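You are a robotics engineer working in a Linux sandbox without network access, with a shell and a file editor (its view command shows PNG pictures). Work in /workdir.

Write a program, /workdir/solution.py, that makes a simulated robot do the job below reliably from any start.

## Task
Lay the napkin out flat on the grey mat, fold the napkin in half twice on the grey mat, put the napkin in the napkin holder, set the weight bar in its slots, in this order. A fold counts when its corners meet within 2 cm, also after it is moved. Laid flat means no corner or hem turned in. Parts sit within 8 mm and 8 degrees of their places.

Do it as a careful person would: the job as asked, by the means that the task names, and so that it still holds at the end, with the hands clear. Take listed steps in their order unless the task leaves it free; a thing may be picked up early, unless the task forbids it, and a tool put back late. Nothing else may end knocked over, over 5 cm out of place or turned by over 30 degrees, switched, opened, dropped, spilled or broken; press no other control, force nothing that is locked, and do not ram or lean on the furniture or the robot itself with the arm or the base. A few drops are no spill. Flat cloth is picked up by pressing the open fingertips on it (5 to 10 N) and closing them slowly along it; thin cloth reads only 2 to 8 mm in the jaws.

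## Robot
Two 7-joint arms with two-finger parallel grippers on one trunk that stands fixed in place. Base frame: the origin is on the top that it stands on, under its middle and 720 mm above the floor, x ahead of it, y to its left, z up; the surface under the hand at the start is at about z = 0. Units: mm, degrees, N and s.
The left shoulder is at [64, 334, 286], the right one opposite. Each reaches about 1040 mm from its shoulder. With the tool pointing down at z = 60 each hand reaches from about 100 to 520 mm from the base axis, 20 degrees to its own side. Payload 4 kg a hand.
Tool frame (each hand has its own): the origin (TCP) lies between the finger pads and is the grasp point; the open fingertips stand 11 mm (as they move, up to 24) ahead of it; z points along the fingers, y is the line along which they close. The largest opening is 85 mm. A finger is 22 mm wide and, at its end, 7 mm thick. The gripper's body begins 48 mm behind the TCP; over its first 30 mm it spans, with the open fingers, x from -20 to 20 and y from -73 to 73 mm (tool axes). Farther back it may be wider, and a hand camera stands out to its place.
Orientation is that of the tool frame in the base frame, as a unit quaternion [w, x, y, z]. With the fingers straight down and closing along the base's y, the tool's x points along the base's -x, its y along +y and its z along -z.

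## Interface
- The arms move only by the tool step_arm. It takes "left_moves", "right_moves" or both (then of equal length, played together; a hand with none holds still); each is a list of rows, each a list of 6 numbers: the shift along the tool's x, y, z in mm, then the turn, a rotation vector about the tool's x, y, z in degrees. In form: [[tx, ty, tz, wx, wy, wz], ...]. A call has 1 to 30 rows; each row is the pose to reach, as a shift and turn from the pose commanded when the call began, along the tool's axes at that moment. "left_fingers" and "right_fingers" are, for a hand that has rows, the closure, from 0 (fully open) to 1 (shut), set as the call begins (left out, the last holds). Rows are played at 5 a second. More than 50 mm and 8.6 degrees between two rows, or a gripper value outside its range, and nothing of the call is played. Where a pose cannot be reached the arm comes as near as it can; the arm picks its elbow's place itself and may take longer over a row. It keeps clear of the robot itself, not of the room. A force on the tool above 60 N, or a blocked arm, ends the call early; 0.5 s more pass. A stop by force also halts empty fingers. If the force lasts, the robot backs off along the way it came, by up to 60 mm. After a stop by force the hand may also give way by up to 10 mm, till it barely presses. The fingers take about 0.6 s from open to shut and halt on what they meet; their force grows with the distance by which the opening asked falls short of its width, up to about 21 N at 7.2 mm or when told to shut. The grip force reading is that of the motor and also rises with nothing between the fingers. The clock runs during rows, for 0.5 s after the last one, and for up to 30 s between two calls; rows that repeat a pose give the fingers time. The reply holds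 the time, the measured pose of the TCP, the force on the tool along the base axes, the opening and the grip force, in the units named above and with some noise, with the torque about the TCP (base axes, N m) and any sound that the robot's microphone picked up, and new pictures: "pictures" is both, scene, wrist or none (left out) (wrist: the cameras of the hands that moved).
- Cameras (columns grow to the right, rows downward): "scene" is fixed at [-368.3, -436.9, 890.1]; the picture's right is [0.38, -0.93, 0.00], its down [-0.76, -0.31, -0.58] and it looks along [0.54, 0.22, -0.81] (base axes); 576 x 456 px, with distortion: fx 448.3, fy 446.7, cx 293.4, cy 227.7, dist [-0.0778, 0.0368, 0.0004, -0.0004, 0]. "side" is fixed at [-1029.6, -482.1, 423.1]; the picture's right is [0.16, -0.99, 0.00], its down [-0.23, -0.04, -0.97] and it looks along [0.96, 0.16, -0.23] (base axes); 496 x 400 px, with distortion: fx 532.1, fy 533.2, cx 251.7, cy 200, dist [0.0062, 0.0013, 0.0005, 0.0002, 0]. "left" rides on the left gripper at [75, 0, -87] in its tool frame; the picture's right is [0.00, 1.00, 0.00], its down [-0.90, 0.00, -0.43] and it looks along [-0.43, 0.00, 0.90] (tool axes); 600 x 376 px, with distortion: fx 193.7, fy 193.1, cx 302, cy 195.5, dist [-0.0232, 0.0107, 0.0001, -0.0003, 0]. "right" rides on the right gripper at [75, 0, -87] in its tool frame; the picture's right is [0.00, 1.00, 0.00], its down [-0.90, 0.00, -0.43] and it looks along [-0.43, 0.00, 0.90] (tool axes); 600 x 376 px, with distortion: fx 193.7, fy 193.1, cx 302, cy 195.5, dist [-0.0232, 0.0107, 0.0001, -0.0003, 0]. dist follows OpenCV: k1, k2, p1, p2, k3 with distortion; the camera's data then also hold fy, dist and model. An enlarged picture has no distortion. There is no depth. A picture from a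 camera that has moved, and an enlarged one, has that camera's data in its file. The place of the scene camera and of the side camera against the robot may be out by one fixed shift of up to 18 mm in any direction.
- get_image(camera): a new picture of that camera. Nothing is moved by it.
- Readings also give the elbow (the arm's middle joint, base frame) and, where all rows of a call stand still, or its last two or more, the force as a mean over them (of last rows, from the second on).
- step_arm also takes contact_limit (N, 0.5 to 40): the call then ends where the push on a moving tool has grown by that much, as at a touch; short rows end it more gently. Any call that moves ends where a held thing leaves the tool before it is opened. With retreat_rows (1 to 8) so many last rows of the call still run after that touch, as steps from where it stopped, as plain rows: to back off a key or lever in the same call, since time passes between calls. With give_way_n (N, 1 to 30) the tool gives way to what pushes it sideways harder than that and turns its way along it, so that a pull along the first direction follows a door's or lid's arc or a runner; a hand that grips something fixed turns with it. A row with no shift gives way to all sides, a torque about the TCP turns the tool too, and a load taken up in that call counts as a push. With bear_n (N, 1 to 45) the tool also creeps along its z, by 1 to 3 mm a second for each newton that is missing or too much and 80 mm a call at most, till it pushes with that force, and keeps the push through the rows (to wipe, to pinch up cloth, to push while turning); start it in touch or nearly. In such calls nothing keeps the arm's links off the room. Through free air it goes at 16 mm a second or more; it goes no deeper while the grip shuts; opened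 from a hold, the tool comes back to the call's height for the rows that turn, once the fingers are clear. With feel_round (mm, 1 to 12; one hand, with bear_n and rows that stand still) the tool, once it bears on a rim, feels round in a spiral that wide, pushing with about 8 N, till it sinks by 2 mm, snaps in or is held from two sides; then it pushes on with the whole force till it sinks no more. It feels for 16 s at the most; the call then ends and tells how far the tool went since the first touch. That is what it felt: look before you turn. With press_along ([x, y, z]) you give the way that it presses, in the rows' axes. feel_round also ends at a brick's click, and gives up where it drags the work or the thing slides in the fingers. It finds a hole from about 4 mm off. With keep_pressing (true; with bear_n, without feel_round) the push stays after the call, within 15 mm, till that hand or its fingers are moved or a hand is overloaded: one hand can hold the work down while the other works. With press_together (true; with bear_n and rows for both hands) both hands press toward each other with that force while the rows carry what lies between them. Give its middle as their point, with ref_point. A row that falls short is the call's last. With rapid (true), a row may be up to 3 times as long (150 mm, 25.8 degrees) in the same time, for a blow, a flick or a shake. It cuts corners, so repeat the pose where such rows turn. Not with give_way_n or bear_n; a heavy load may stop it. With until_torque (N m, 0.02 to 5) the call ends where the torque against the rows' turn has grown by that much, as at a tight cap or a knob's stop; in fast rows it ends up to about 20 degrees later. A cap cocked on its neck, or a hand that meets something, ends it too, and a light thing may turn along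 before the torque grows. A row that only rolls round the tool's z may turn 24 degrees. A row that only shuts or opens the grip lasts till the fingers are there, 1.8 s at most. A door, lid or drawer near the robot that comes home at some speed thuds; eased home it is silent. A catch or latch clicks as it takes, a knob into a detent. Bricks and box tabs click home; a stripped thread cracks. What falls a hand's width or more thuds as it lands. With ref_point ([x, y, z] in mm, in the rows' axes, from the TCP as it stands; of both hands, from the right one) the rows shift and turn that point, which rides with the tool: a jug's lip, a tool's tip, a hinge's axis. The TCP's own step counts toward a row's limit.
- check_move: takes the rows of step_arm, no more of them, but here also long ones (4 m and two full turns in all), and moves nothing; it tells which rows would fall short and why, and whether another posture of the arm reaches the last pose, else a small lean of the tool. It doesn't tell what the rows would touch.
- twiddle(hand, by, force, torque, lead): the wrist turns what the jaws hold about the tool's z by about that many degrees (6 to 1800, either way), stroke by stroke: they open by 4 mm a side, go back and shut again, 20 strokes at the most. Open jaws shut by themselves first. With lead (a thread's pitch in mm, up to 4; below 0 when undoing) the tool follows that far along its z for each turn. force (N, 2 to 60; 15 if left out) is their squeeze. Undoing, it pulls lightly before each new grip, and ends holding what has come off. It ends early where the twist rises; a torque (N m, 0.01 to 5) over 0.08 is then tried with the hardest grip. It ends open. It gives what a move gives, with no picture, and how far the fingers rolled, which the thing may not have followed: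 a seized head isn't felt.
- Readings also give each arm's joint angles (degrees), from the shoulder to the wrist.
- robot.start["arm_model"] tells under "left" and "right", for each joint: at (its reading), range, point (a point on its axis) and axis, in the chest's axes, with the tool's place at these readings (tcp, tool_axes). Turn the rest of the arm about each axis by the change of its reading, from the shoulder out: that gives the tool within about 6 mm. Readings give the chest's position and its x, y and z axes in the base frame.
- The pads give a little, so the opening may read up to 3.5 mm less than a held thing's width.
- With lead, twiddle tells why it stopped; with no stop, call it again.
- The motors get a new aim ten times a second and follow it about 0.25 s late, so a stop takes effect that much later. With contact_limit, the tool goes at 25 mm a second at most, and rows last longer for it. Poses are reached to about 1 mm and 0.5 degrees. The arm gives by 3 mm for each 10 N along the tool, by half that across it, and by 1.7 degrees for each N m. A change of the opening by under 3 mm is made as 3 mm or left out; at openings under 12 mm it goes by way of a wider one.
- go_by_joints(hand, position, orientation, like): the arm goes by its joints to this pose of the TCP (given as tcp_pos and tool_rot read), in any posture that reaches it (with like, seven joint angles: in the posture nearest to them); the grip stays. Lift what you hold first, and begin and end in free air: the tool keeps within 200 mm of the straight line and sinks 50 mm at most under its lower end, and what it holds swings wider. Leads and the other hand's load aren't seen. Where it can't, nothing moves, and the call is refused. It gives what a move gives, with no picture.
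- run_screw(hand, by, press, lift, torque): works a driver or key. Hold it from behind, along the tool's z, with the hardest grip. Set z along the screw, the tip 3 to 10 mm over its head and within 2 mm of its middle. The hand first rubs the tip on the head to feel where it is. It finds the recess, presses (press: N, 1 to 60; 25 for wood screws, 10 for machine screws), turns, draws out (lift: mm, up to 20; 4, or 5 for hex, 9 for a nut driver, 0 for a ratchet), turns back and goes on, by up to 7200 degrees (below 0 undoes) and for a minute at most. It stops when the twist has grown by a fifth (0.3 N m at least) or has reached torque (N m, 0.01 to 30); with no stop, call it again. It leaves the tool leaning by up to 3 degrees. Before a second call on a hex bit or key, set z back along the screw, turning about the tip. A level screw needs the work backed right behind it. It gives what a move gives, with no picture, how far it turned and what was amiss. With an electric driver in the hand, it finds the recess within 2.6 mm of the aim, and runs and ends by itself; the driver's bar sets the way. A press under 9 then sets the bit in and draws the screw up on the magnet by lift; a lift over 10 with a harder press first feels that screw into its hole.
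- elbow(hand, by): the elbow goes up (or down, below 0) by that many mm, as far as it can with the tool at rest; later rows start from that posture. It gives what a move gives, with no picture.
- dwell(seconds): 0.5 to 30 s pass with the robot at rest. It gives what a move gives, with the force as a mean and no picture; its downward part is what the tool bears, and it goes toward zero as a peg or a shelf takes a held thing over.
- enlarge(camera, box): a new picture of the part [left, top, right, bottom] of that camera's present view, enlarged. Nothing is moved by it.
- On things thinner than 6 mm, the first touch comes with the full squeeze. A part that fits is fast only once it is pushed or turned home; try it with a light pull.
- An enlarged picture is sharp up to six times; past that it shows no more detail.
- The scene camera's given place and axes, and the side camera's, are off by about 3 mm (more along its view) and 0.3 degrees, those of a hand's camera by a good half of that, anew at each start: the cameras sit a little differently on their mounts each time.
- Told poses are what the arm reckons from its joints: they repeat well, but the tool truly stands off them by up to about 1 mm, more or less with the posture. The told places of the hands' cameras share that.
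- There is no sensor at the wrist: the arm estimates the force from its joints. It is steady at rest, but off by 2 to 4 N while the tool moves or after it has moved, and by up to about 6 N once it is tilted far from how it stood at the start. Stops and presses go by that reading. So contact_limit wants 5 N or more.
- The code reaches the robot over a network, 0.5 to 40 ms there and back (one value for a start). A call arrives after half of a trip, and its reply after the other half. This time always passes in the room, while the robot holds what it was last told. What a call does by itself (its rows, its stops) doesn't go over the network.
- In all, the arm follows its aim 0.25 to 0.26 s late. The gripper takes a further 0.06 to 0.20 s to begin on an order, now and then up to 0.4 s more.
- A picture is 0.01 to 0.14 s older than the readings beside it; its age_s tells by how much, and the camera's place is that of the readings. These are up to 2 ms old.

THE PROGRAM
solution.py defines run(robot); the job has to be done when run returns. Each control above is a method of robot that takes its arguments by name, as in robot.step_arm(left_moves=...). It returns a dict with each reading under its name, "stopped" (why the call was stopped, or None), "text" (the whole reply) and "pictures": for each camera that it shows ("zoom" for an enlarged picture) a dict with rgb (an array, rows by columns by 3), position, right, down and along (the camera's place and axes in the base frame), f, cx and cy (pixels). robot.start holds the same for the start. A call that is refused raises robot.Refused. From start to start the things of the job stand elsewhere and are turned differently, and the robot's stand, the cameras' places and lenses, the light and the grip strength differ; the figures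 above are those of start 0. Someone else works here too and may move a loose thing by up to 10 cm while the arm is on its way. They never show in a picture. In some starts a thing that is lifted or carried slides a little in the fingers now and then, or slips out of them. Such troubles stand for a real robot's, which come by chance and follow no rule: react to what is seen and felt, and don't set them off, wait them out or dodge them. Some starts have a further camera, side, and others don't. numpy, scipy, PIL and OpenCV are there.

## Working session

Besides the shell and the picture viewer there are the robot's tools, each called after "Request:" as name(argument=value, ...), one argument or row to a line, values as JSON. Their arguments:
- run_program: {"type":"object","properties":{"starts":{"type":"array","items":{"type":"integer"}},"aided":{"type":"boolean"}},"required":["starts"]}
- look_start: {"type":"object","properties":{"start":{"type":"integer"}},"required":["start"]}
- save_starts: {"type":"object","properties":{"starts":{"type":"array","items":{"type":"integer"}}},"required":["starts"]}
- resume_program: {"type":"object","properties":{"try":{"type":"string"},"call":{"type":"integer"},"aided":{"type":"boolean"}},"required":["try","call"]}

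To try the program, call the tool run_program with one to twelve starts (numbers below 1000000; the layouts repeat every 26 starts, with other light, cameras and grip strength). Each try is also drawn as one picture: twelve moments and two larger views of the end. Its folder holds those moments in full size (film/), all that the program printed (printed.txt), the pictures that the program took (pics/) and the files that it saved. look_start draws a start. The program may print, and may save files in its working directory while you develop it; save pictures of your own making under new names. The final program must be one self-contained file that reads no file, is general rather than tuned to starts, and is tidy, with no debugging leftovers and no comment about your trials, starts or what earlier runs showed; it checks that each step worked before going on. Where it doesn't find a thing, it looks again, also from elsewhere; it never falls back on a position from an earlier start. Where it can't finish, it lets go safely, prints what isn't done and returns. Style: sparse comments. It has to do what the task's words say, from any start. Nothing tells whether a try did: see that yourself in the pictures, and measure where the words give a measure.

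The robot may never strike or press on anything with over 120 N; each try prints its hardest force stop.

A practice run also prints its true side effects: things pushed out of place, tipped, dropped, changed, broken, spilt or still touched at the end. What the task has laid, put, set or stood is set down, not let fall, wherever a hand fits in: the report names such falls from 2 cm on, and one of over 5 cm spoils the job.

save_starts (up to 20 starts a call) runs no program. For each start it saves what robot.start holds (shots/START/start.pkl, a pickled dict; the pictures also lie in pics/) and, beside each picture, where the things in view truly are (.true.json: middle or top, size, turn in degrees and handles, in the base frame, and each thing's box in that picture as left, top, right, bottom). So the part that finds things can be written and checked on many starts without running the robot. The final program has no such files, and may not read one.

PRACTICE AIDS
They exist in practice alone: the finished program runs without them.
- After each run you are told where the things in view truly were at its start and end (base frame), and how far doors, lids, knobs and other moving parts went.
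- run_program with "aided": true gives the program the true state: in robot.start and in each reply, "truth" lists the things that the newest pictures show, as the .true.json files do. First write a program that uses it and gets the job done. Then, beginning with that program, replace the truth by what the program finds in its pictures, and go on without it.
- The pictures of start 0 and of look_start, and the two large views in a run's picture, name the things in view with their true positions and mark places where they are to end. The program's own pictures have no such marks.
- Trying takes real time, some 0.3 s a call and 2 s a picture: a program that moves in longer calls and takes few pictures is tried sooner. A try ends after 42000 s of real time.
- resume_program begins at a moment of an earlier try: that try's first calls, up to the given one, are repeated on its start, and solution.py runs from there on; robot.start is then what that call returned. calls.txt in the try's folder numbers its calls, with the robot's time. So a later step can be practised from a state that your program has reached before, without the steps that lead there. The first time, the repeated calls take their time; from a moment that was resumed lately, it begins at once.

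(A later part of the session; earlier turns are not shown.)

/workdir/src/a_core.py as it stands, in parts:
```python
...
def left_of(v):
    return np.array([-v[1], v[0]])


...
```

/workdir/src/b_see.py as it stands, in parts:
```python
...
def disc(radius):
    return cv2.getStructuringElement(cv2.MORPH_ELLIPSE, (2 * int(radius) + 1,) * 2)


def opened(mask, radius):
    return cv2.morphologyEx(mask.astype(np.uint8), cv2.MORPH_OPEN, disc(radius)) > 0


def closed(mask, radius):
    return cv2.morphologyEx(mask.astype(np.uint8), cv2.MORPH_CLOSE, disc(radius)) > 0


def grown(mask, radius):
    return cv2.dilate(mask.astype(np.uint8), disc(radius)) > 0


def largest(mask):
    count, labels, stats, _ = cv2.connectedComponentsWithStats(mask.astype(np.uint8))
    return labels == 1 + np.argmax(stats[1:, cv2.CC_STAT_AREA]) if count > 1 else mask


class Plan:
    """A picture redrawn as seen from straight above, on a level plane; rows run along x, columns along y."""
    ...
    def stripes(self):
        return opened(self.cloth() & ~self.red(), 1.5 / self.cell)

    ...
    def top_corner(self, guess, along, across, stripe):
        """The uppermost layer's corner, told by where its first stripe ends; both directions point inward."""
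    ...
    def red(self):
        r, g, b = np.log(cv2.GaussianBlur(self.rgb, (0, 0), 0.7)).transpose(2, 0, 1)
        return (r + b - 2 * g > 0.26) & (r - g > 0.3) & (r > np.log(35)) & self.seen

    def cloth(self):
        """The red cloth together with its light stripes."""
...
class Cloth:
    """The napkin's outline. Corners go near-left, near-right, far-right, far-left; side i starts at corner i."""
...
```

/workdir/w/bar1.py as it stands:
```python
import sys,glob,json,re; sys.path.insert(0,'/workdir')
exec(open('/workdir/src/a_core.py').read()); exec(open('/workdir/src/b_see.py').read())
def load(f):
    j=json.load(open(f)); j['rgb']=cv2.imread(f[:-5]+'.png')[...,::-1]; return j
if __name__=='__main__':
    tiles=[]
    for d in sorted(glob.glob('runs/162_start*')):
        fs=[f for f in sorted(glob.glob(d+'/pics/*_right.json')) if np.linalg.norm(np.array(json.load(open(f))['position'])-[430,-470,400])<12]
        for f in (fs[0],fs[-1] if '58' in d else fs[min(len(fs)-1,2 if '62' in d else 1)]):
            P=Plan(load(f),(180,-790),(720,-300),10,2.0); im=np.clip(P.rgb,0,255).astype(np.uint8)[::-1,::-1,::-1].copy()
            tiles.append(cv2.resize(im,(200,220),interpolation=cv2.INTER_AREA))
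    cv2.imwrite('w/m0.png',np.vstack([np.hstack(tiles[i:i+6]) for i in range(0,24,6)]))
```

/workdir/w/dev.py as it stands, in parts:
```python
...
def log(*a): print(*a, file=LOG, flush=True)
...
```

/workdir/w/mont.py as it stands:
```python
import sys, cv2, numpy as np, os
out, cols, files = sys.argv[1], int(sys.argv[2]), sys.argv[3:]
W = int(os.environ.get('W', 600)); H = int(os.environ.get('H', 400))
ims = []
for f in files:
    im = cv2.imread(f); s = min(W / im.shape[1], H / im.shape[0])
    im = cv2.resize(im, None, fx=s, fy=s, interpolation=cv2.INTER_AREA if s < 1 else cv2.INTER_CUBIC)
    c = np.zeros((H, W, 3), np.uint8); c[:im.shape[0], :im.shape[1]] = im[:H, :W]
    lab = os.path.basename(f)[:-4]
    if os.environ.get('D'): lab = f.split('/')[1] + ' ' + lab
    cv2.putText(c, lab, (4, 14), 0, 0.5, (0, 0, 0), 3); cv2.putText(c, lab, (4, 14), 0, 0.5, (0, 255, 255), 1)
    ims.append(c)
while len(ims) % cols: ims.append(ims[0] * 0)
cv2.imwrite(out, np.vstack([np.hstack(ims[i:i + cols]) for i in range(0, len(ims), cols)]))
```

```bash
cd /workdir && cat > w/sh.py <<'E'
import glob,re,json,sys,numpy as np
R=[]
for d in sorted(sum((glob.glob('runs/%s_start*'%r) for r in sys.argv[1:]),[])):
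    L=open(d+'/log.txt').read().split('\n')
    o=[i for i,l in enumerate(L) if 'ORDER' in l]
    if not o: continue
    i=o[0]; sh=[float(l.split()[1]) for l in L[:i+2] if 'SHEAR' in l]
    sq=[np.array(json.loads(l.split('square ')[1])) for l in L[:i] if 'SEEN' in l]
    ex=lambda q:(np.linalg.norm(q[0]-q[2])-np.linalg.norm(q[1]-q[3]))/2**.5
    h=[l for l in L[i:] if l.startswith('hover:') and 'w8' in l and ',110]' in l][0]; c=np.array(json.loads(re.search(r'\| (\[\[.*\]\])',h)[1]))
    r,l=c[2]-c[1],c[3]-c[0]
    if len(sh)>=3: R.append((sh[-3],sh[-2],sh[-1],ex(sq[-1]),r[0],l[0],r[1],l[1],int(d.split('start')[1])))
R=np.array(sorted(R,key=lambda r:r[2]))
for r in R: print(' '.join('%4.0f'%v for v in r),end=' |' if 0 else '\n')
E
python3 w/sh.py 167 168 181 | paste - - ; grep "LOCATE" runs/181_start95/log.txt | tail -6; D=1 W=320 H=260 python3 w/mont.py w/m0.png 4 $(ls runs/181_start97/s*_survey.png | sed -n '8p;21p;22p;23p;24p;25p') $(ls runs/181_start95/pics/*_right.png | tail -2)
```

```text
   LOCATE BAR z10 score 0.85 [ 185.8 -583.4] 90.50
   LOCATE KNOB z52 score 0.06 [ 182.6 -516.2] 0.25
   LOCATE BAR z10 score 0.92 [ 183.  -587.4] 90.50
   LOCATE KNOB z52 score 0.06 [ 183.4 -527.4] -0.25
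   LOCATE BAR z10 score 0.73 [ 190.2 -581. ] 91.00
   LOCATE KNOB z52 score 0.07 [ 183.4 -513.4] 0.50Traceback (most recent call last):
  File "/workdir/w/sh.py", line 10, in <module>
    h=[l for l in L[i:] if l.startswith('hover:') and 'w8' in l and ',110]' in l][0]; c=np.array(json.loads(re.search(r'\| (\[\[.*\]\])',h)[1]))
      ~~~~~~~~~~~~~~~~~~~~~~~~~~~~~~~~~~~~~~~~~~~~~~~~~~~~~~~~~~~~~~~~~~~~~~~~~~~^^^
IndexError: list index out of range
```

View /workdir/w/m0.png

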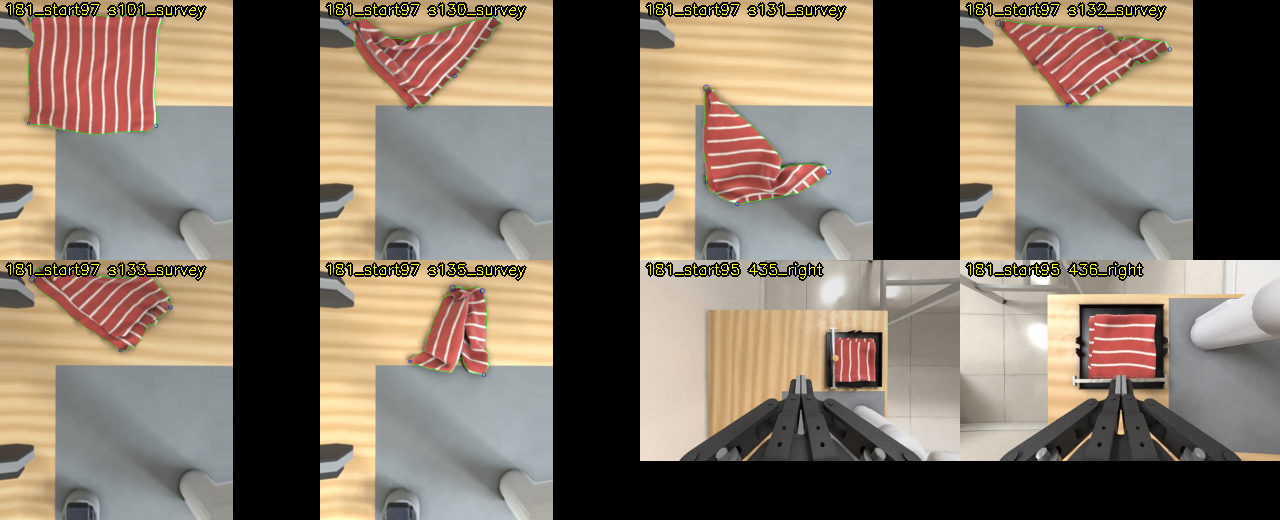

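```bash
cd /workdir && sed -i "s/h=\[l for l in L\[i:\] if l.startswith('hover:') and 'w8' in l and ',110\]' in l\]\[0\]/h=[L[k-1] for k in range(i,len(L)) if 'U f0 l' in L[k]][0]/" w/sh.py; python3 w/sh.py 167 168 181 | paste - - ; D=1 W=215 H=240 python3 w/mont.py w/m0.png 6 $(ls -v runs/181_start97/s*_survey.png | sed -n '8p;16,26p') $(ls -v runs/181_start91/s*_survey.png | sed -n '17,20p;25,26p')
```

```text
  10  -14  -12  -15    9   -1    9    6   72	   6  -10  -11  -16    6    0    5    5   69
   8  -12  -11  -19    9    5    6    7   73	   6  -10  -11  -15   10    4    6    6   83
   7  -11  -10  -15   10   -2   11    9   81	   6  -11  -10  -16    7    3    8    4   89
   4  -10  -10  -16    7    8    5    2   68	   4  -11  -10  -13    7    1    5    3   70
   6  -10  -10  -15   14   -3   12   10   79	   6   -9  -10  -14    9    5    6    4   77
   6  -10  -10  -15   10    1    9    6   83	   4   -8  -10  -15    7    6    7    4   84
   6   -8  -10  -15    7   10    3    1   96	   4   -9   -9  -13    9    4    8    5   75
   4   -9   -8  -14    6   10    2    0   82	   6   -8   -8  -14    7    6    6    4   88
   8   -9   -8  -14    9    6    4    6   97	   4   -8   -8  -14    6    1    5    5   87
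   6   -8   -8  -13    7    1    6    3   92	   4   -9   -8  -13   11    5    5    5   86
   7   -8   -8  -15   12   -4   14   11   94	   4   -8   -8  -16    9    5    6    4   95
   7   -8   -8  -15    7    5    4    6   66	   8   -8   -8  -13    8    1    6    4   64
   6   -7   -8  -14   12    7    5    1   67	   5   -8   -8  -14    6    8    3    1   71
   6   -9   -8  -13    8    6    5    5   80	  10   -7   -7  -14   10    8    7    3   65
   7   -8   -7  -12   10    6    6    2   91	  12   -8   -7  -11    6    2    2    5   98
   5   -7   -7  -14   10    8    5    4   76	   6   -7   -7  -13    7    2    7    4   78
   9   -7   -7  -14   12    2    8    5   85	   6   -5   -7  -12   12   -5   13    9   90
   8   -6   -6  -12    9    1    7    6   74	   6   -5   -5  -13    8    8    3    2   93
```

View /workdir/w/m0.png

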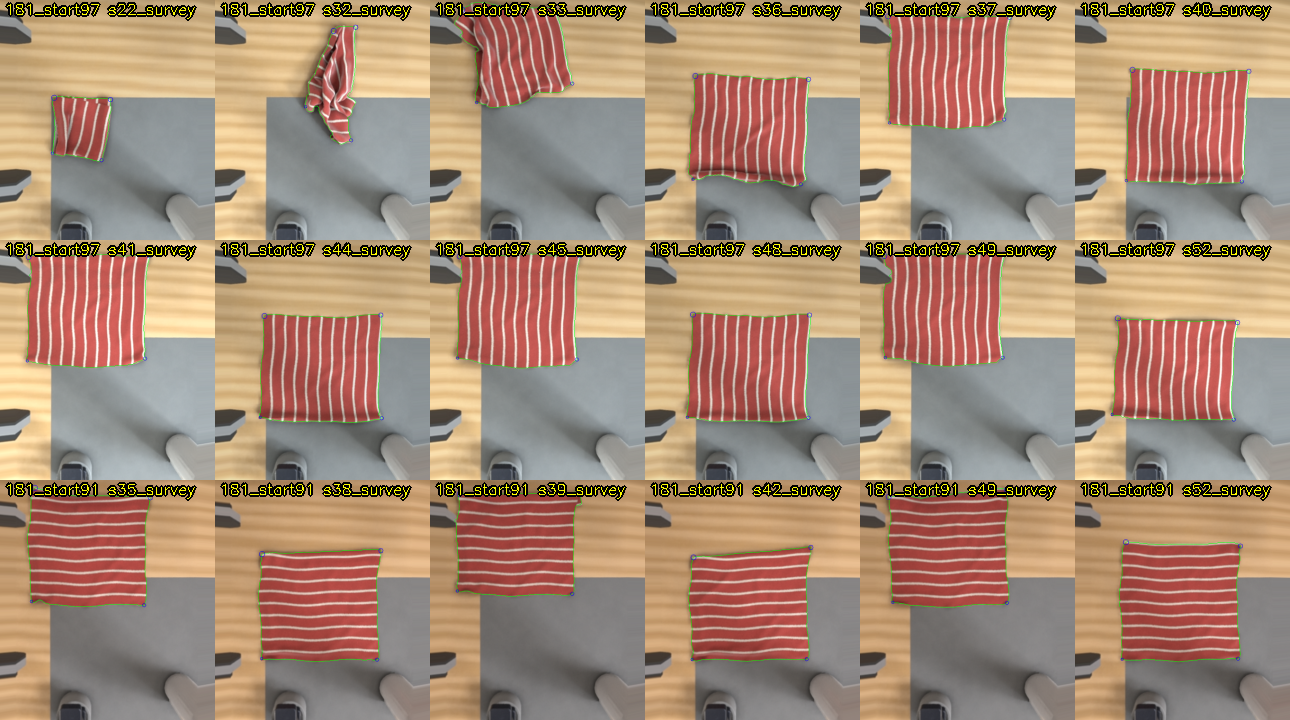

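```bash
cd /workdir && cat > w/tr1.py <<'E'
exec(open('/workdir/w/bar1.py').read().split("if __name__")[0])
E=[];tiles=[]
for d in sorted(glob.glob('runs/168_start*')+glob.glob('runs/181_start*')):
    if d[-2:] in ('77','91','97') or '168_start83' in d: continue
    L=open(d+'/log.txt').read().split('\n')
    T=[np.array(json.loads(L[i+1].split()[-1]),float) for i,l in enumerate(L) if 'TRAY' in l]
    fs=[f for f in sorted(glob.glob(d+'/pics/*_right.json')) if np.linalg.norm(np.array(json.load(open(f))['position'])[[0,2]]-[215,300])<12]
    for f,t in zip(fs,T):
        p=load(f); cen=np.array(p['position'][:2])-[115,-20]
        P=Plan(p,cen-170,cen+170,12.0,1.0); m=largest(P.cloth() & closed(P.red(),12)); c=Cloth(P,m)
        P2=Plan(p,cen-170,cen+170,8.0,1.0); red=largest(closed(P2.red(),6)); light=P2.rgb[...,1]
        white=(light>0.8*np.median(light[red&P2.stripes()]))&grown(red,9)
        m2=largest(opened(closed(red|white,3),4))&(np.abs(P2.xy-cen)<113).all(-1); c2=Cloth(P2,m2)
        true=np.array([t[:,0].max(),t[:,1].min()])
        up=P.top_corner(c.square[2]-12*c.far,left_of(c.far),-c.far,33.5)
        E.append((*(c.square[2]-true),*(c2.square[2]-true),*((up-t[1,:2]) if up is not None else (np.nan,)*2),t[1,0]-true[0]))
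        if f==fs[-1] and len(tiles)<18:
            im=np.clip(P2.rgb,0,255).astype(np.uint8); im[m2&~(cv2.erode(m2.astype(np.uint8),disc(1))>0)]=(0,255,0)
            tiles.append(cv2.resize(im[200:310,30:140][::-1,::-1,::-1],(210,210)))
E=np.array(E); print(len(E),np.nanmean(E,0).round(1),np.nanstd(E,0).round(1),np.nanmax(E,0).round(),np.nanmin(E,0).round(),np.isnan(E).sum(0))
cv2.imwrite('w/m0.png',np.vstack([np.hstack(tiles[i:i+6]) for i in (0,6,12)]))
E
python3 w/tr1.py
```

```text
58 [ -4.4   0.   -0.7  -0.9  -0.9  -1.6 -17. ] [3.3 1.7 2.1 2.1 1.7 2.4 7.7] [ 1.  4.  3.  4.  2.  3. -5.] [-15.  -4.  -6.  -7.  -5. -10. -39.] [0 0 0 0 0 0 0]
```

View /workdir/w/m0.png

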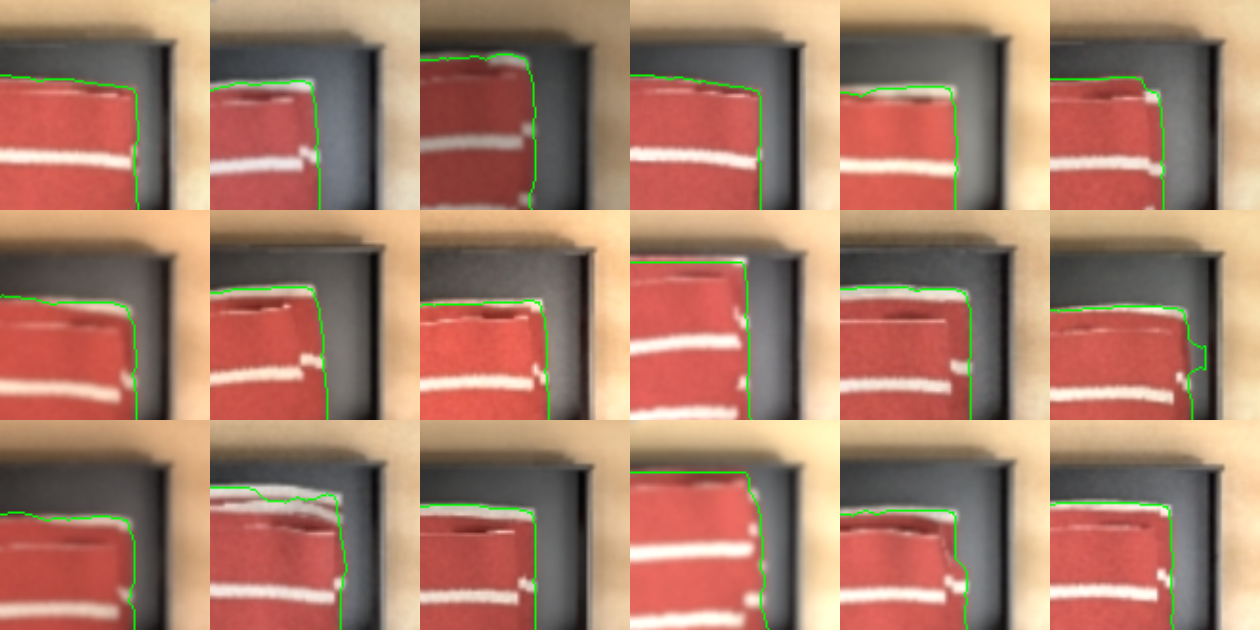

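```bash
cd /workdir && wc -l src/*.py && cat mk.sh && cat src/d_job.py
```

```text
  186 src/a_core.py
  299 src/b_see.py
  111 src/c_hands.py
  540 src/d_job.py
 1136 total
cd /workdir
if [ -n "$1" ]; then cat src/*.py w/dev.py > solution.py; [ -f "$1" ] && cat "$1" >> solution.py; else cat src/*.py > solution.py; fi
python3 -m py_compile solution.py && wc -l solution.py
def trailing(way, start, back):
    """Poses along a way for a hand that draws the napkin: it turns as the napkin does and leans ahead of it."""
    axle, last = start + AXLE * back, start
    for p in way:
        for q in np.linspace(last, p[:2], 20):
            back = unit(axle - q)
            axle = q + AXLE * back
        last = p[:2]
        lean = Rotation.from_rotvec(25 * at(-left_of(back), 0), degrees=True).as_matrix()
        yield p, lean @ reachable('right', last - 140 * back, heading(back) + 90)


class Job:
    def __init__(self, robot):
        self.robot = robot
        self.hands = Hands(robot)
        self.cloth = self.plan = self.mat = self.holder = self.bar = None
        self.stripes = {}
        self.folds = self.seatings = 0
        self.parked = self.stowed = self.tidied = self.done = False
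        self.from_far = self.drawn = False

    # Looking

    def look(self, place, R=slanted(), **options):
        self.hands.move({'right': [camera_pose(place, R)]}, pictures='wrist', **options)
        return self.hands.now['pictures']['right']

    def clear_hands(self):
        """Raises both hands and takes the right one aside, into a posture from which it turns either way."""
        hands = self.hands
        hands.move({hand: [(at(hands.tip(hand), max(hands.tip(hand)[2], 130)), hands.pose(hand)[1])] for hand in HANDS}, opening=OPENING)
        if np.linalg.norm(hands.tip('left') - hands.tip('right')) < 260:
            hands.shift({'right': (50, -200, 60)})
        hands.swing('right', ((420, -520, 250), tool(90)), [-28, 20, 0, 90, 0, 70, -70])

    def survey(self):
        """Looks down on the napkin."""
        hands = self.hands
        self.clear_hands()
        hands.swing('left', camera_pose((380, -60, 520), tool(90, 270, 12)), [40, 15, 0, 70, 0, 90, 50])
        picture = self.robot.enlarge(camera='left', box=[110, 0, 490, 238])['pictures']['zoom']
        if self.mat is None:
            self.mat = locate(picture, MAT, 0, (60, -330), (320, -30), range(-6, 7, 2))[1]
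        self.plan = Plan(picture, (-40, -440), (720, 240), 2.0)
        self.cloth = Cloth(self.plan, largest(self.plan.cloth()))
        return self.cloth

    def find_holder(self):
        low, high = (-20, -760), (330, -420)
        for place in ((170, -570, 400), (120, -640, 450), (240, -520, 450)):
            score, centre, yaw = locate(self.look(place, opening=0), HOLDER, RIM, low, high, range(-20, 21, 2))
            if score > 0.3:
                self.holder = locate(self.look(at(centre, 300)), HOLDER, RIM, centre - 12, centre + 12, [yaw])[1:]
                return
        raise Failed('the napkin holder was not found')

    # Laying flat

    def draw_out(self):
        """Drags the far side away from the robot, which brings the near hem within reach and straightens it."""
        cloth, ends = self.cloth, {}
        for hand, side in zip(HANDS, (1, -1)):
            end = cloth.outline[np.argmax(cloth.outline @ (0.6 * cloth.far + 0.8 * side * left_of(cloth.far)))]
            ends[hand] = cloth.inside(end, 20)
        half = min(np.linalg.norm(ends['left'] - ends['right']) + 40, SIDE - 50) / 2
        goals = {hand: ((620, -30 + side * half), tool(0)) for hand, side in zip(HANDS, (1, -1))}
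        if ends['left'][1] - ends['right'][1] < 175:
            del ends['left'], goals['left']
        self.hands.drag({hand: (p, reachable(hand, p, 0, free=True)) for hand, p in ends.items()}, goals)

    def take_corners(self, edge, guesses):
        """At each corner one finger pins the cloth while the other pushes the hem up. Gives the hem's length."""
        hands, corners = self.hands, dict(guesses)

        def aim(lacking, attempt):
            bite, inset, tilt = BITE + 1 + attempt, INSET + 1.5 * attempt, 2 + 0.4 * attempt
            goals, ahead = {}, 3 - bite / 2
            hands.hover(edge.goals({hand: corners[hand] for hand in lacking}, ahead), bite + 6)
            for hand in lacking:
                corners[hand], *hems = hands.corner(hand, corners[hand], edge.out + edge.sides[hand])
                across = min(hems, key=lambda hem: abs(hem @ edge.out))
                turn = np.clip(heading((-across @ edge.sides[hand], across @ edge.out)), -15, 15)
                turn *= np.sign(left_of(edge.out) @ edge.sides[hand])
                out = direction(heading(edge.out) + turn)
                goals[hand] = (corners[hand] + ahead * out + inset * direction(heading(-edge.sides[hand]) + turn),
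                               tool(edge.yaws[hand] + turn, heading(-out), tilt))
            return goals, bite + 6
        hands.gather(HANDS, aim)
        span = np.linalg.norm(hands.tip('left') - hands.tip('right'))
        hands.carry({hand: [(hands.tip(hand) + at(-10 * edge.out, 40), tool(edge.yaws[hand]))] for hand in HANDS}, pace=20)
        return span + 2 * INSET

    def outer_corner(self, hand, edge, guess, level=1.5):
        """The corner of all layers together."""
        plan, outward = self.hands.plan(hand, guess, level), unit(edge.out + edge.sides[hand])
        points = plan.xy[plan.cloth() & (np.linalg.norm(plan.xy - guess, axis=-1) < 60)]
        if len(points) < 200:
            raise Unclear('a corner of the napkin is not where it was expected')
        return points[points @ outward > (points @ outward).max() - 1.5].mean(0) + 2 * outward

    def pinch_fold(self, hand, guess, inward, yaw, level):
        """Takes a fold from above, one finger outside it."""
        hands, bite, opening = self.hands, 22, 31
        plan = hands.plan(hand, guess, level)
        grip = plan.edge(plan.cloth(), guess + 15 * inward, -inward) + (bite - opening / 2) * inward
        hands.move({hand: [(at(grip, 35), tool(yaw))]}, opening=opening)
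        hands.pinch({hand: (grip, tool(yaw, heading(inward), 3))}, opening)
        hands.check_grip([hand])
        return grip

    def take_short_hem(self, edge):
        """Gets both ends of the strip's right hem between the pads. The hands raise it for one another."""
        hands, onward, far = self.hands, -edge.out, edge.sides['right']
        _, crease, corner, _ = self.cloth.square
        yaw = heading(onward)
        R = tool(yaw + 90, yaw, 47)

        def ramp(p, z, opening):
            return at(p, z + 6) + opening / 2 * R[:, 1] * np.sign(R[2, 1]), R
        hands.move({'left': [((330, -100, 120), tool(90))], 'right': [((420, -400, 150), tool(135))]}, opening=70)
        hands.move({'left': [(at(crease + 70 * onward + 6 * far, HOVER), tool(yaw))],
                    'right': [ramp(crease + 75 * far - 70 * onward, 30, 64)]}, pictures='wrist', opening=64)
        grip = self.pinch_fold('left', crease + 50 * onward, far, yaw, 5.0)
        start = grip + 30 * far + ((crease - grip) @ onward + DEPTH) * onward
        hands.carry({'left': [(at(grip, 30), tool(yaw)), (at(grip + 3 * far, 50), tool(yaw, yaw + 180, 18))]}, pace=15)
        hands.move({'right': [ramp(start - 52 * onward, 3, 64)]}, pace=25)
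        hands.move({'right': [ramp(start - 7 * onward, 3, 64)]}, pace=15)
        hands.move({'right': [ramp(start + 27 * far, 2, 44)], 'left': [(at(grip, 28), tool(yaw, yaw + 180, 10))]},
                   opening={'left': 0, 'right': 44}, pace=15)
        middle = start + 27 * far
        hands.move({'right': [ramp(middle, 3, 24)], 'left': [(at(grip - 4 * far, 12), tool(yaw))]}, opening={'left': 0, 'right': 24})
        hands.move({'right': [ramp(middle, 3, 0)]}, opening=0)
        hands.stay(['left'], 1, opening=40)
        hands.check_grip(['right'])

        post = middle - 49 * far + 32 * onward
        upright = tool(yaw - 90, yaw - 90, 8)
        hands.move({'left': [(at(grip, 70), tool(yaw)), (at(post + 40 * onward - 18 * far, 125), upright)]}, opening=64)
        hands.carry({'right': [(at(middle + 35 * onward, 60), tool(yaw + 90, yaw + 108, 22))]}, pace=20)
        hands.move({'left': [(at(post + 14 * onward - 28 * far, 92), upright), (at(post, 73), upright)]}, pace=25)
        self.note('around')
        hands.stay(['left'], 1, opening=0)
        hands.check_grip(['left'])
        self.note('taken')
        hands.carry({'left': [(at(post - 30 * onward - 10 * far, 18), tool(yaw - 90, yaw, 12))], 'right': [ramp(middle, 6, 0)]}, pace=15)
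        hands.move({'right': [ramp(middle, 3, 14)]}, opening=14, pictures='wrist')
        end = edge.place('right', self.outer_corner('right', edge, corner, 3.0), -DEPTH, GRIP - 5)
        hands.move({'right': [ramp(end, 2, 14)]}, pace=12)
        hands.move({'right': [ramp(end, 3, 0)]}, opening=0)
        self.note('held')
        hands.check_grip(HANDS)
        if hands.width('right') < hands.width('left') - 0.25:
            raise Failed('the right hand holds only one layer')

    def note(self, tag):
        pass

    def pinch_side(self, far):
        """Takes the uppermost layer at both ends of a side, whatever its shape. Gives the hands' yaws."""
        hands, yaws = self.hands, {'left': 270, 'right': 90}
        ends = self.cloth.ends(far)

        def aim(lacking, attempt):
            places = {hand: self.cloth.inside(ends[hand], 26 + 5 * attempt) for hand in lacking}
            goals = {hand: (p, reachable(hand, p, yaws[hand])) for hand, p in places.items()}
            hands.hover(goals, 40 + 5 * attempt)
            return goals, 40 + 5 * attempt
        hands.move({'left': [((450, 120, 200), tool(180))]})
        hands.gather(HANDS, aim)
        return yaws

    def shake_out(self):
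        """Hangs the napkin by one side and lays it down again. What hung lowest are true corners, to be taken next."""
        hands, cloth, far = self.hands, self.cloth, self.from_far
        yaws, span = dict.fromkeys(HANDS, 90), SIDE + 2 - 2 * INSET
        self.from_far = not far
        if not far and cloth.lengths[0] > 250 and abs(cloth.far[1]) < 0.4:
            out = -unit(left_of(cloth.square[1] - cloth.square[0]))
            with suppress(Unclear):
                self.take_corners(Edge(out, -left_of(out), dict.fromkeys(HANDS, heading(-out) + 90)), dict(zip(HANDS, cloth.square[:2])))
        if not hands.holds('left'):
            yaws = self.pinch_side(far)
        edge = Edge(direction(0), direction(90), yaws)

        def route(span, *stations):
            hem = {hand: np.array([0, -45 if far else -90]) + side * (span / 2 + INSET) for hand, side in edge.sides.items()}
            return edge.route(hem, *stations)
        start = (hands.tip('left')[0] + hands.tip('right')[0]) / 2
        held = np.clip(np.linalg.norm(hands.tip('left') - hands.tip('right')), 120, span)
        hands.carry(route(held, (max(start - 60, 330), 190, 0), (270, 400, 15)) if far else
                    route(held, (min(start + 80, 560), 170, 0), (570, 400, -15)), pace=35)
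        span = hands.stretch(span)
        hands.carry(route(span, (285, 330, 12), (350, 305, 0), (475, 160, -10), (590, 55, -18), (645, 39, -18)) if far else
                    route(span, (555, 330, -12), (490, 305, 0), (365, 160, 15), (240, 50, 27), (182, 39, 27)), pace=30)
        hands.stay(HANDS, 1, opening=50)
        hands.shift({hand: (-30 if far else 30, 0, 60) for hand in HANDS})

    def lay_flat(self):
        ends = self.cloth.ends(self.from_far)
        if min(p[0] for p in ends.values()) < (290 if self.from_far else 230) and not self.drawn:
            self.drawn = True
            self.draw_out()
        else:
            self.drawn = False
            self.shake_out()

    def slide_home(self):
        """Draws the open napkin onto the mat, as near to the robot's feet as it fits."""
        cloth = self.cloth
        far, near_right = direction(-3), np.array([36.0, -277.0])
        targets = {'left': near_right + SIDE * left_of(far), 'right': near_right}
        tools = {'left': tool(0, 180, 25), 'right': tool(0, 222, 34)}
        starts, ends = {}, {}
        for hand, corner, side in (('left', 0, -1), ('right', 1, 1)):
            starts[hand] = cloth.square[corner] + 32 * cloth.far + 32 * side * left_of(cloth.far), tools[hand]
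            ends[hand] = targets[hand] + 32 * far + 32 * side * left_of(far), tools[hand]
        self.hands.drag(starts, ends, pace=15)

    # Folding

    def skew(self):
        """Stretches one diagonal, so that the first fold falls with its upper layer a little to the left."""
        hands, corners = self.hands, self.cloth.square
        excess = np.linalg.norm(corners[0] - corners[2]) - np.linalg.norm(corners[1] - corners[3])
        way = unit(corners[3] - corners[1])
        post, start = corners[1] + 22 * way, corners[3] - 22 * way
        pin = post, reachable('right', post, 0, free=True)
        hands.drag({'left': (start, tool(45)), 'right': pin},
                   {'left': (start + np.clip(20 + 0.64 * excess, 0, 30) * way, tool(45)), 'right': pin}, pace=4)

    def first_fold(self):
        """Hangs the napkin by its far corners, lays the near half down turned over and the far half on top of it."""
        hands, cloth = self.hands, self.cloth
        self.from_far = True
        for hand, corner, inward in (('left', 3, -left_of(cloth.far)), ('right', 2, left_of(cloth.far))):
            hem = self.plan.edge(self.plan.cloth(), cloth.square[corner] + 30 * (inward - cloth.far), -inward)
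            self.stripes[hand] = self.plan.first_stripe(hem, inward)
        span = self.take_corners(Edge(cloth.far, left_of(cloth.far), dict.fromkeys(HANDS, heading(cloth.far) + 90)),
                                 {'left': cloth.square[3], 'right': cloth.square[2]})
        half = np.clip(span + 3, SIDE, SIDE + 5) / 2
        edge = Edge(direction(0), direction(90), dict.fromkeys(HANDS, 90))
        hem = np.array([self.mat[0] + MAT.half[0] - 12, -107])
        corners = {hand: hem + side * half for hand, side in edge.sides.items()}
        hands.carry(edge.route(corners, (-8, 170, 0), (-8, 300, 0), (27, 372, 0)), pace=35)
        hands.carry(edge.route(corners, (2, 337, 0), (-58, 312, 0), (-148, 232, 12), (-238, 140, 24)), pace=28)
        hands.carry(edge.route(corners, (-178, 150, 12), (-118, 110, 0)), pace=28, pictures='wrist')
        for station, options in (((-78, 62, 0), {'pictures': 'wrist'}), (({'left': -41, 'right': -28}, 39, 0), {})):
            for hand in HANDS:
                with suppress(Failed):
                    corners[hand] = hands.corner(hand, corners[hand], edge.out + edge.sides[hand], 5.0)[0]
            middle = (corners['left'][1] + corners['right'][1]) / 2 + STAGGER
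            aims = {hand: np.array([p[0], middle]) + half * edge.sides[hand] for hand, p in corners.items()}
            hands.carry(edge.route(aims, station), pace=22, **options)
        hands.stay(HANDS, 1, opening=50)
< truncated lines 265-266 >
...   hands.stay(HANDS, 1, opening=0)
        hands.press(edge.goals(aims, -22, 10), 0, 6.0, 2.0)
        hands.rise(HANDS)
        hands.hover(edge.goals(corners, -15, {'left': -5, 'right': 65}), OPENING, 110)
        self.check_first_fold(edge, corners)
        self.folds = 1

    def upper_corner(self, plan, corner, along, across, side):
        """Where the top layer's corner is, by the stripes; None where they do not tell."""
        return self.stripes.get(side) and plan.top_corner(corner, along, across, self.stripes[side])

    def check_first_fold(self, edge, corners):
        for hand, corner in corners.items():
            upper = self.upper_corner(self.hands.plan(hand, corner, 3.0), corner, -edge.out, -edge.sides[hand], hand)
            if upper is not None:
                ahead, aside = upper - corner
                if np.hypot(ahead, aside) > 18 or aside < -8 or (hand == 'right' and ahead < 2):
                    raise Failed('the corners of the first fold do not meet')

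    def second_fold(self):
        """Turns the right half of the strip over onto the left half, keeping it taut so that the fold forms in the middle."""
        hands = self.hands
        near_left, near_right, far_right, far_left = self.cloth.square
        onward = unit(far_left + near_left - far_right - near_right)
        yaw = heading(onward)
        yaws = {'left': yaw - 90, 'right': yaw + 90}
        self.take_short_hem(Edge(-onward, left_of(onward), yaws))
        edge, reach = Edge(onward, left_of(onward), yaws), SIDE / 2 - HELD
        apart = -(hands.tip('left') - hands.tip('right'))[:2] @ edge.sides['right']

        def route(hinge, *stations):
            """A station is the angle through which the half has turned, and how far the left and the right hand lean."""
            hinges = {'left': hinge + apart * edge.sides['left'], 'right': hinge}
            return {hand: [(at(hinges[hand] - reach * direction(angle)[0] * onward, reach * direction(angle)[1]), tool(yaws[hand], yaw + 180, leans[i]))
                           for angle, *leans in stations] for i, hand in enumerate(HANDS)}
        hinge = hands.tip('right')[:2] + reach * onward
        hands.carry(route(hinge, (15, -12, -40), (35, -10, -25), (60, 0, -10), (85, 0, 0)), pace=28)
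        hands.raise_elbows()
        hands.carry(route(hinge, (100, 5, 5)), pace=28, pictures='wrist')
        self.note('over')
        corner = self.outer_corner('right', edge, far_left - 12 * onward)
        hinge = edge.place('right', corner, -SIDE / 2 - 8, GRIP + 5)
        landing = route(hinge, (130, 10, 20), (150, 10, 25), (165, 10, 30), (176, 10, 30))
        landing['left'][-1] = route(hinge, (171, 10, 30))['left'][0]
        hands.carry(landing, pace=22)
        self.note('placed')
        hands.shift({'left': (0, 0, 0), 'right': (0, 0, 7)}, opening={'left': 56, 'right': 24})
        hands.move({'right': [(at(edge.place('right', corner, ahead, GRIP + 5), z), tool(yaw + 90, yaw + 180, lean))
                              for ahead, z, lean in ((4, 17, 20), (9, 80, 0))]}, pace=15)
        hands.move({'right': [((470, -200, 170), tool(135))]})
        self.folds = 2
        self.note('released')

    # Putting away

    def drift(self):
        """The angle by which the trailing napkin lies off the line behind the hand."""
        tip, R = self.hands.pose('right')
        back = -unit(R[:2, 1])
        plan = self.hands.plan('right', tip[:2] + 140 * back, 6.0, 150)
        offsets = plan.xy[largest(plan.cloth())] - tip[:2]
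        band = offsets[np.abs(offsets @ back - 140) < 15] @ left_of(back)
        if len(band) < 100 or abs(np.ptp(band) - SIDE / 2) > 35:
            return 0.0
        return heading((140, np.percentile(band, (2, 98)).mean()))

    def put_away(self):
        """Takes the napkin by the middle of its last fold and trails it round to the holder and over its rim."""
        hands, cloth, bite, opening = self.hands, self.cloth, 39, 51
        self.find_holder()
        centre, yaw = self.holder
        inward = left_of(cloth.far)
        hands.move({'right': [((380, -400, 200), tool(90))]})
        hands.hover({'right': (cloth.centre - 80 * inward, tool(heading(inward) + 90))}, opening, 110)
        plan = Plan(hands.now['pictures']['right'], cloth.centre - 170, cloth.centre + 170, 10.0, 1.0)
        grip = plan.edge(largest(plan.cloth()), cloth.centre, -inward, 10) + (bite - opening / 2) * inward
        hands.pinch({'right': (grip, tool(heading(inward) + 90, heading(inward), 10))}, opening)
        hands.check_grip(['right'])

        def stations(course, *places):
            return [at(centre - 76 * direction(yaw) + x * direction(course) + y * direction(course + 90), z) for x, y, z in places]
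        way = [at(grip - 8 * inward, 22), at(grip - 45 * inward, 32), *stations(yaw, (355, 300, 32), (375, 200, 32), (375, -70, 32))]
        hands.carry({'right': list(trailing(way, grip, inward))}, pace=30, pictures='wrist')
        swing = [(375 - AXLE * direction(angle)[0], -AXLE * direction(angle)[1], 32) for angle in (90, 67, 45, 22, 0)]
        rest = stations(yaw - np.clip(self.drift(), -7, 7), *swing, (215, 0, 80), (135, 0, 85), (95, 0, 45), (0, 0, 27))
        hands.carry({'right': list(trailing(way + rest, grip, inward))[len(way):]}, pace=30)
        hands.stay(['right'], 1, opening=38)
        self.stowed = True
        hands.rise(['right'], 110)
        hands.shift({'right': (60, -100, 40)})

    def napkin_in_holder(self):
        centre, _ = self.holder
        picture = self.look(at(centre + [115, -20], 300), opening=0)
        self.plan = Plan(picture, centre - 170, centre + 170, 12.0, 1.0)
        return Cloth(self.plan, largest(self.plan.cloth() & closed(self.plan.red(), 12)))

    def tidy(self):
        """Evens the napkin's corners again where carrying has drawn the top layer back."""
        for attempt in range(6):
            cloth = self.napkin_in_holder()
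            corner, far, inward = cloth.square[2], cloth.far, left_of(cloth.far)
            upper = self.upper_corner(self.plan, corner - 12 * far, inward, -far, 'right')
            short, narrow = (0, 0) if upper is None else ((corner - upper) @ far, (upper - corner) @ inward)
            if (short < 8 and narrow < 14) or attempt == 5:
                break
            start = upper - 45 * far + 12 * inward
            end = start + max(short - 2, 0) * far - (narrow - 5) * (narrow >= 14) * inward
            R = reachable('right', start, heading(far) + 90)
            self.hands.drag({'right': (start, R)}, {'right': (end, R)}, 5, 4.5 + 0.7 * attempt, 8.0)
        self.tidied = True

    # The weight bar

    def find_bar(self):
        """Its middle, its heading and the height of its foot: on the table, or else on the holder."""
        for place in ((430, -470, 400), (480, -330, 420), (330, -560, 450)):
            score, centre, along = locate(self.look(place, slanted(90), opening=0), BAR, 10, (170, -770), (715, -250), range(0, 180, 3))
            if self.stowed and (score < 0.5 or np.abs(centre - self.holder[0]).max() < 110):
                found = self.bar_on_holder()
                if found is not None:
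                    return *found, RIM
            elif score > 0.5:
                return centre, along, 0.0
        raise Unclear('the weight bar was not found')

    def bar_on_holder(self):
        """The place of its knob and the bar's heading, or None."""
        centre, yaw = self.holder
        picture = self.look(at(centre + [45, 0], 300), opening=0)
        score, knob, _ = locate(picture, KNOB, RIM + 32, centre - 85, centre + 85, [0])
        if score < 0.25:
            return None
        return knob, locate(picture, BAR, RIM + 10, knob - 20, knob + 20, yaw + np.arange(45, 136, 3))[2]

    def sight_bar(self, centre, yaw, height, reach):
        """Where the hand's newest picture shows the bar near a place, and the hand's yaw that goes with it."""
        score, centre, along = locate(self.hands.now['pictures']['right'], BAR, height + 10, centre - reach, centre + reach, yaw + np.arange(76, 105, 2))
        if score < 0.4:
            raise Unclear('the weight bar is not where it was expected')
        return centre, along - 90

    def take_bar(self, centre, along, level):
        """Grips the knob, closing along the bar. Gives the bar's place, the hand's yaw and the height of the bar's foot."""
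        hands = self.hands
        yaw = wrap(along - 90, 110 if centre[0] > 500 else -25 if centre[0] > 400 else -90)
        if level == 0:
            hands.move({'right': [on_knob(centre + 20 * direction(yaw), yaw, 65)]}, opening=50, pictures='wrist')
            centre, yaw = self.sight_bar(centre, yaw, 0, 40)
        hands.move({'right': [on_knob(centre, yaw, 2 * level + 30)]}, opening=50)
        if not hands.move({'right': [on_knob(centre, yaw, 0)]}, pace=8, contact_limit=7.0):
            hands.shift({'right': (0, 0, 4)})
        hands.stay(['right'], 1, opening=0, pictures='wrist')
        self.check_bar()
        return centre, yaw, level

    def check_bar(self):
        if not 17 < self.hands.width('right') < 28:
            raise Failed('the weight bar is not in the fingers')

    def carry_bar(self, *stations, pace=28):
        self.hands.carry({'right': [on_knob(*station) for station in stations]}, pace=pace)
        self.check_bar()

    def lower_bar(self, place, yaw, height):
        """Goes down till the bar meets something; gives the height reached."""
        self.hands.move({'right': [on_knob(place, yaw, height)]}, pace=5, contact_limit=7.0)
        return self.hands.tip('right')[2] - on_knob(place, yaw, 0)[0][2]

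    def release_bar(self, place, yaw):
        self.check_bar()
        self.hands.stay(['right'], 1, opening=50)
        self.hands.move({'right': [on_knob(place, yaw, 110)]})

    def shift_bar(self, centre, yaw, level, place, aim):
        """Carries the gripped bar low over the table and lays it down; it is turned where there is room."""
        height, turning = POSTS + 16 if level else 18, np.array([470.0, place[1]])
        turn = [(turning, (yaw + aim) / 2, 18), (turning, aim, 18)] if abs(yaw - aim) > 45 else []
        over = [(centre + [170, 0], yaw, height)] if level else []
        self.carry_bar((centre, yaw, height), *over, *turn, (place, aim, 18))
        self.lower_bar(place, aim, -4)
        self.release_bar(place, aim)

    def park_bar(self):
        """Moves the bar to where neither the leaning hand nor the trailing napkin meets it."""
        centre, along, level = self.find_bar()
        if centre[0] - BAR.size * abs(direction(along)[0]) < PARK[0] - 50:
            self.shift_bar(*self.take_bar(centre, along, level), PARK, 180)
        self.parked = True

    def set_bar(self):
        """The bar is laid before the holder and gripped afresh there, for it may turn in the fingers on a long way."""
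        self.clear_hands()
        self.find_holder()
        slots, aim = self.holder
        across, stage = direction(aim), slots + 200 * direction(aim) - 25 * direction(aim + 90)
        centre, yaw, level = self.take_bar(*self.find_bar())
        if level or np.linalg.norm(centre - stage) > 40 or abs(yaw - aim) > 20:
            return self.shift_bar(centre, yaw, level, stage, aim)
        seen, seen_yaw = self.sight_bar(centre, yaw, 0, 8)
        slots, aim = slots + np.clip(centre - seen, (-8, -3), (8, 3)), aim + yaw - seen_yaw
        self.carry_bar((centre, yaw, 18), (slots + 160 * across, aim, RIM + 18), (slots + 70 * across, aim, POSTS + 16), (slots, aim, POSTS + 16))
        for aside in (0, 3, -3):
            place = slots + aside * left_of(across)
            self.carry_bar((place, aim, POSTS + 12))
            if self.lower_bar(place, aim, RIM - 6) < RIM + 5:
                self.release_bar(place, aim)
                return self.check_seat()
            self.hands.rise(['right'], on_knob(place, aim, POSTS + 12)[0][2])
        self.shift_bar(slots, aim, RIM, stage, aim)

    def check_seat(self):
        """The knob has to stand over the middle; a bar that does not show well is seated again, twice at most."""
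        found, (centre, yaw) = self.bar_on_holder(), self.holder
        shown = locate(self.hands.now['pictures']['right'], BAR, RIM + 10, centre - 4, centre + 4, yaw + np.arange(88, 93))[0] > 0.38
        self.seatings += 1
        if found is None or np.linalg.norm(found[0] - centre) > 8 or not (shown or self.seatings > 2):
            raise Failed('the weight bar is not in its slots')
        self.done = True

    # The order of things

    def spread(self, hand):
        """Lays out at length what hangs from one hand."""
        hands = self.hands
        other, side = ('right', 1) if hand == 'left' else ('left', -1)
        hands.stay([other], 1, opening=40)
        hands.move({other: [((450, -90 - 300 * side, 300), hands.pose(other)[1])]})
        R = hands.pose(hand)[1]
        hands.move({hand: [((340, -60 + 60 * side, max(hands.tip(hand)[2], 140)), R), ((470, -40 + 90 * side, 130), R), ((620, -30 + 140 * side, 45), R)]}, pace=30)
        self.from_far = True

    def let_go(self):
        """Sets down what is still held and takes the hands up."""
        hands = self.hands
        holding = [hand for hand in HANDS if hands.holds(hand)]
        if len(holding) == 1 and self.folds == 0 and hands.tip(holding[0])[2] > 90 and hands.width(holding[0]) < 10:
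            self.spread(holding[0])
        if holding:
            hands.rise(holding, 30, contact_limit=8.0)
            hands.stay(holding, 1, opening=50)
        self.clear_hands()

    def next_step(self):
        if self.stowed:
            return self.set_bar() if self.tidied else self.tidy()
        cloth = self.survey()
        if not self.parked:
            self.park_bar()
        elif self.folds == 2 and cloth.packet():
            self.put_away()
        elif self.folds == 1 and cloth.strip():
            self.second_fold()
        elif not cloth.flat():
            self.folds = 0
            self.lay_flat()
        elif cloth.centre[0] > 280:
            self.skew()
            self.survey()
            self.slide_home()
        else:
            self.first_fold()

    def undone(self):
        steps = (('lay the napkin flat and fold it', self.folds > 0), ('fold it again', self.folds > 1),
                 ('put it in the holder', self.tidied), ('set the weight bar in its slots', self.done))
        return [step for step, done in steps if not done]


def run(robot):
    job, troubles = Job(robot), Counter()
    for _ in range(70):
        try:
            job.next_step()
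        except (Failed, robot.Refused) as trouble:
            troubles[str(trouble)] += 1
            with suppress(Failed, robot.Refused):
                job.let_go()
        if job.done:
            return
        if max(troubles.values(), default=0) > 12:
            break
    print('Not done:', '; '.join(job.undone()))
    print('Troubles:', '; '.join(troubles))
```

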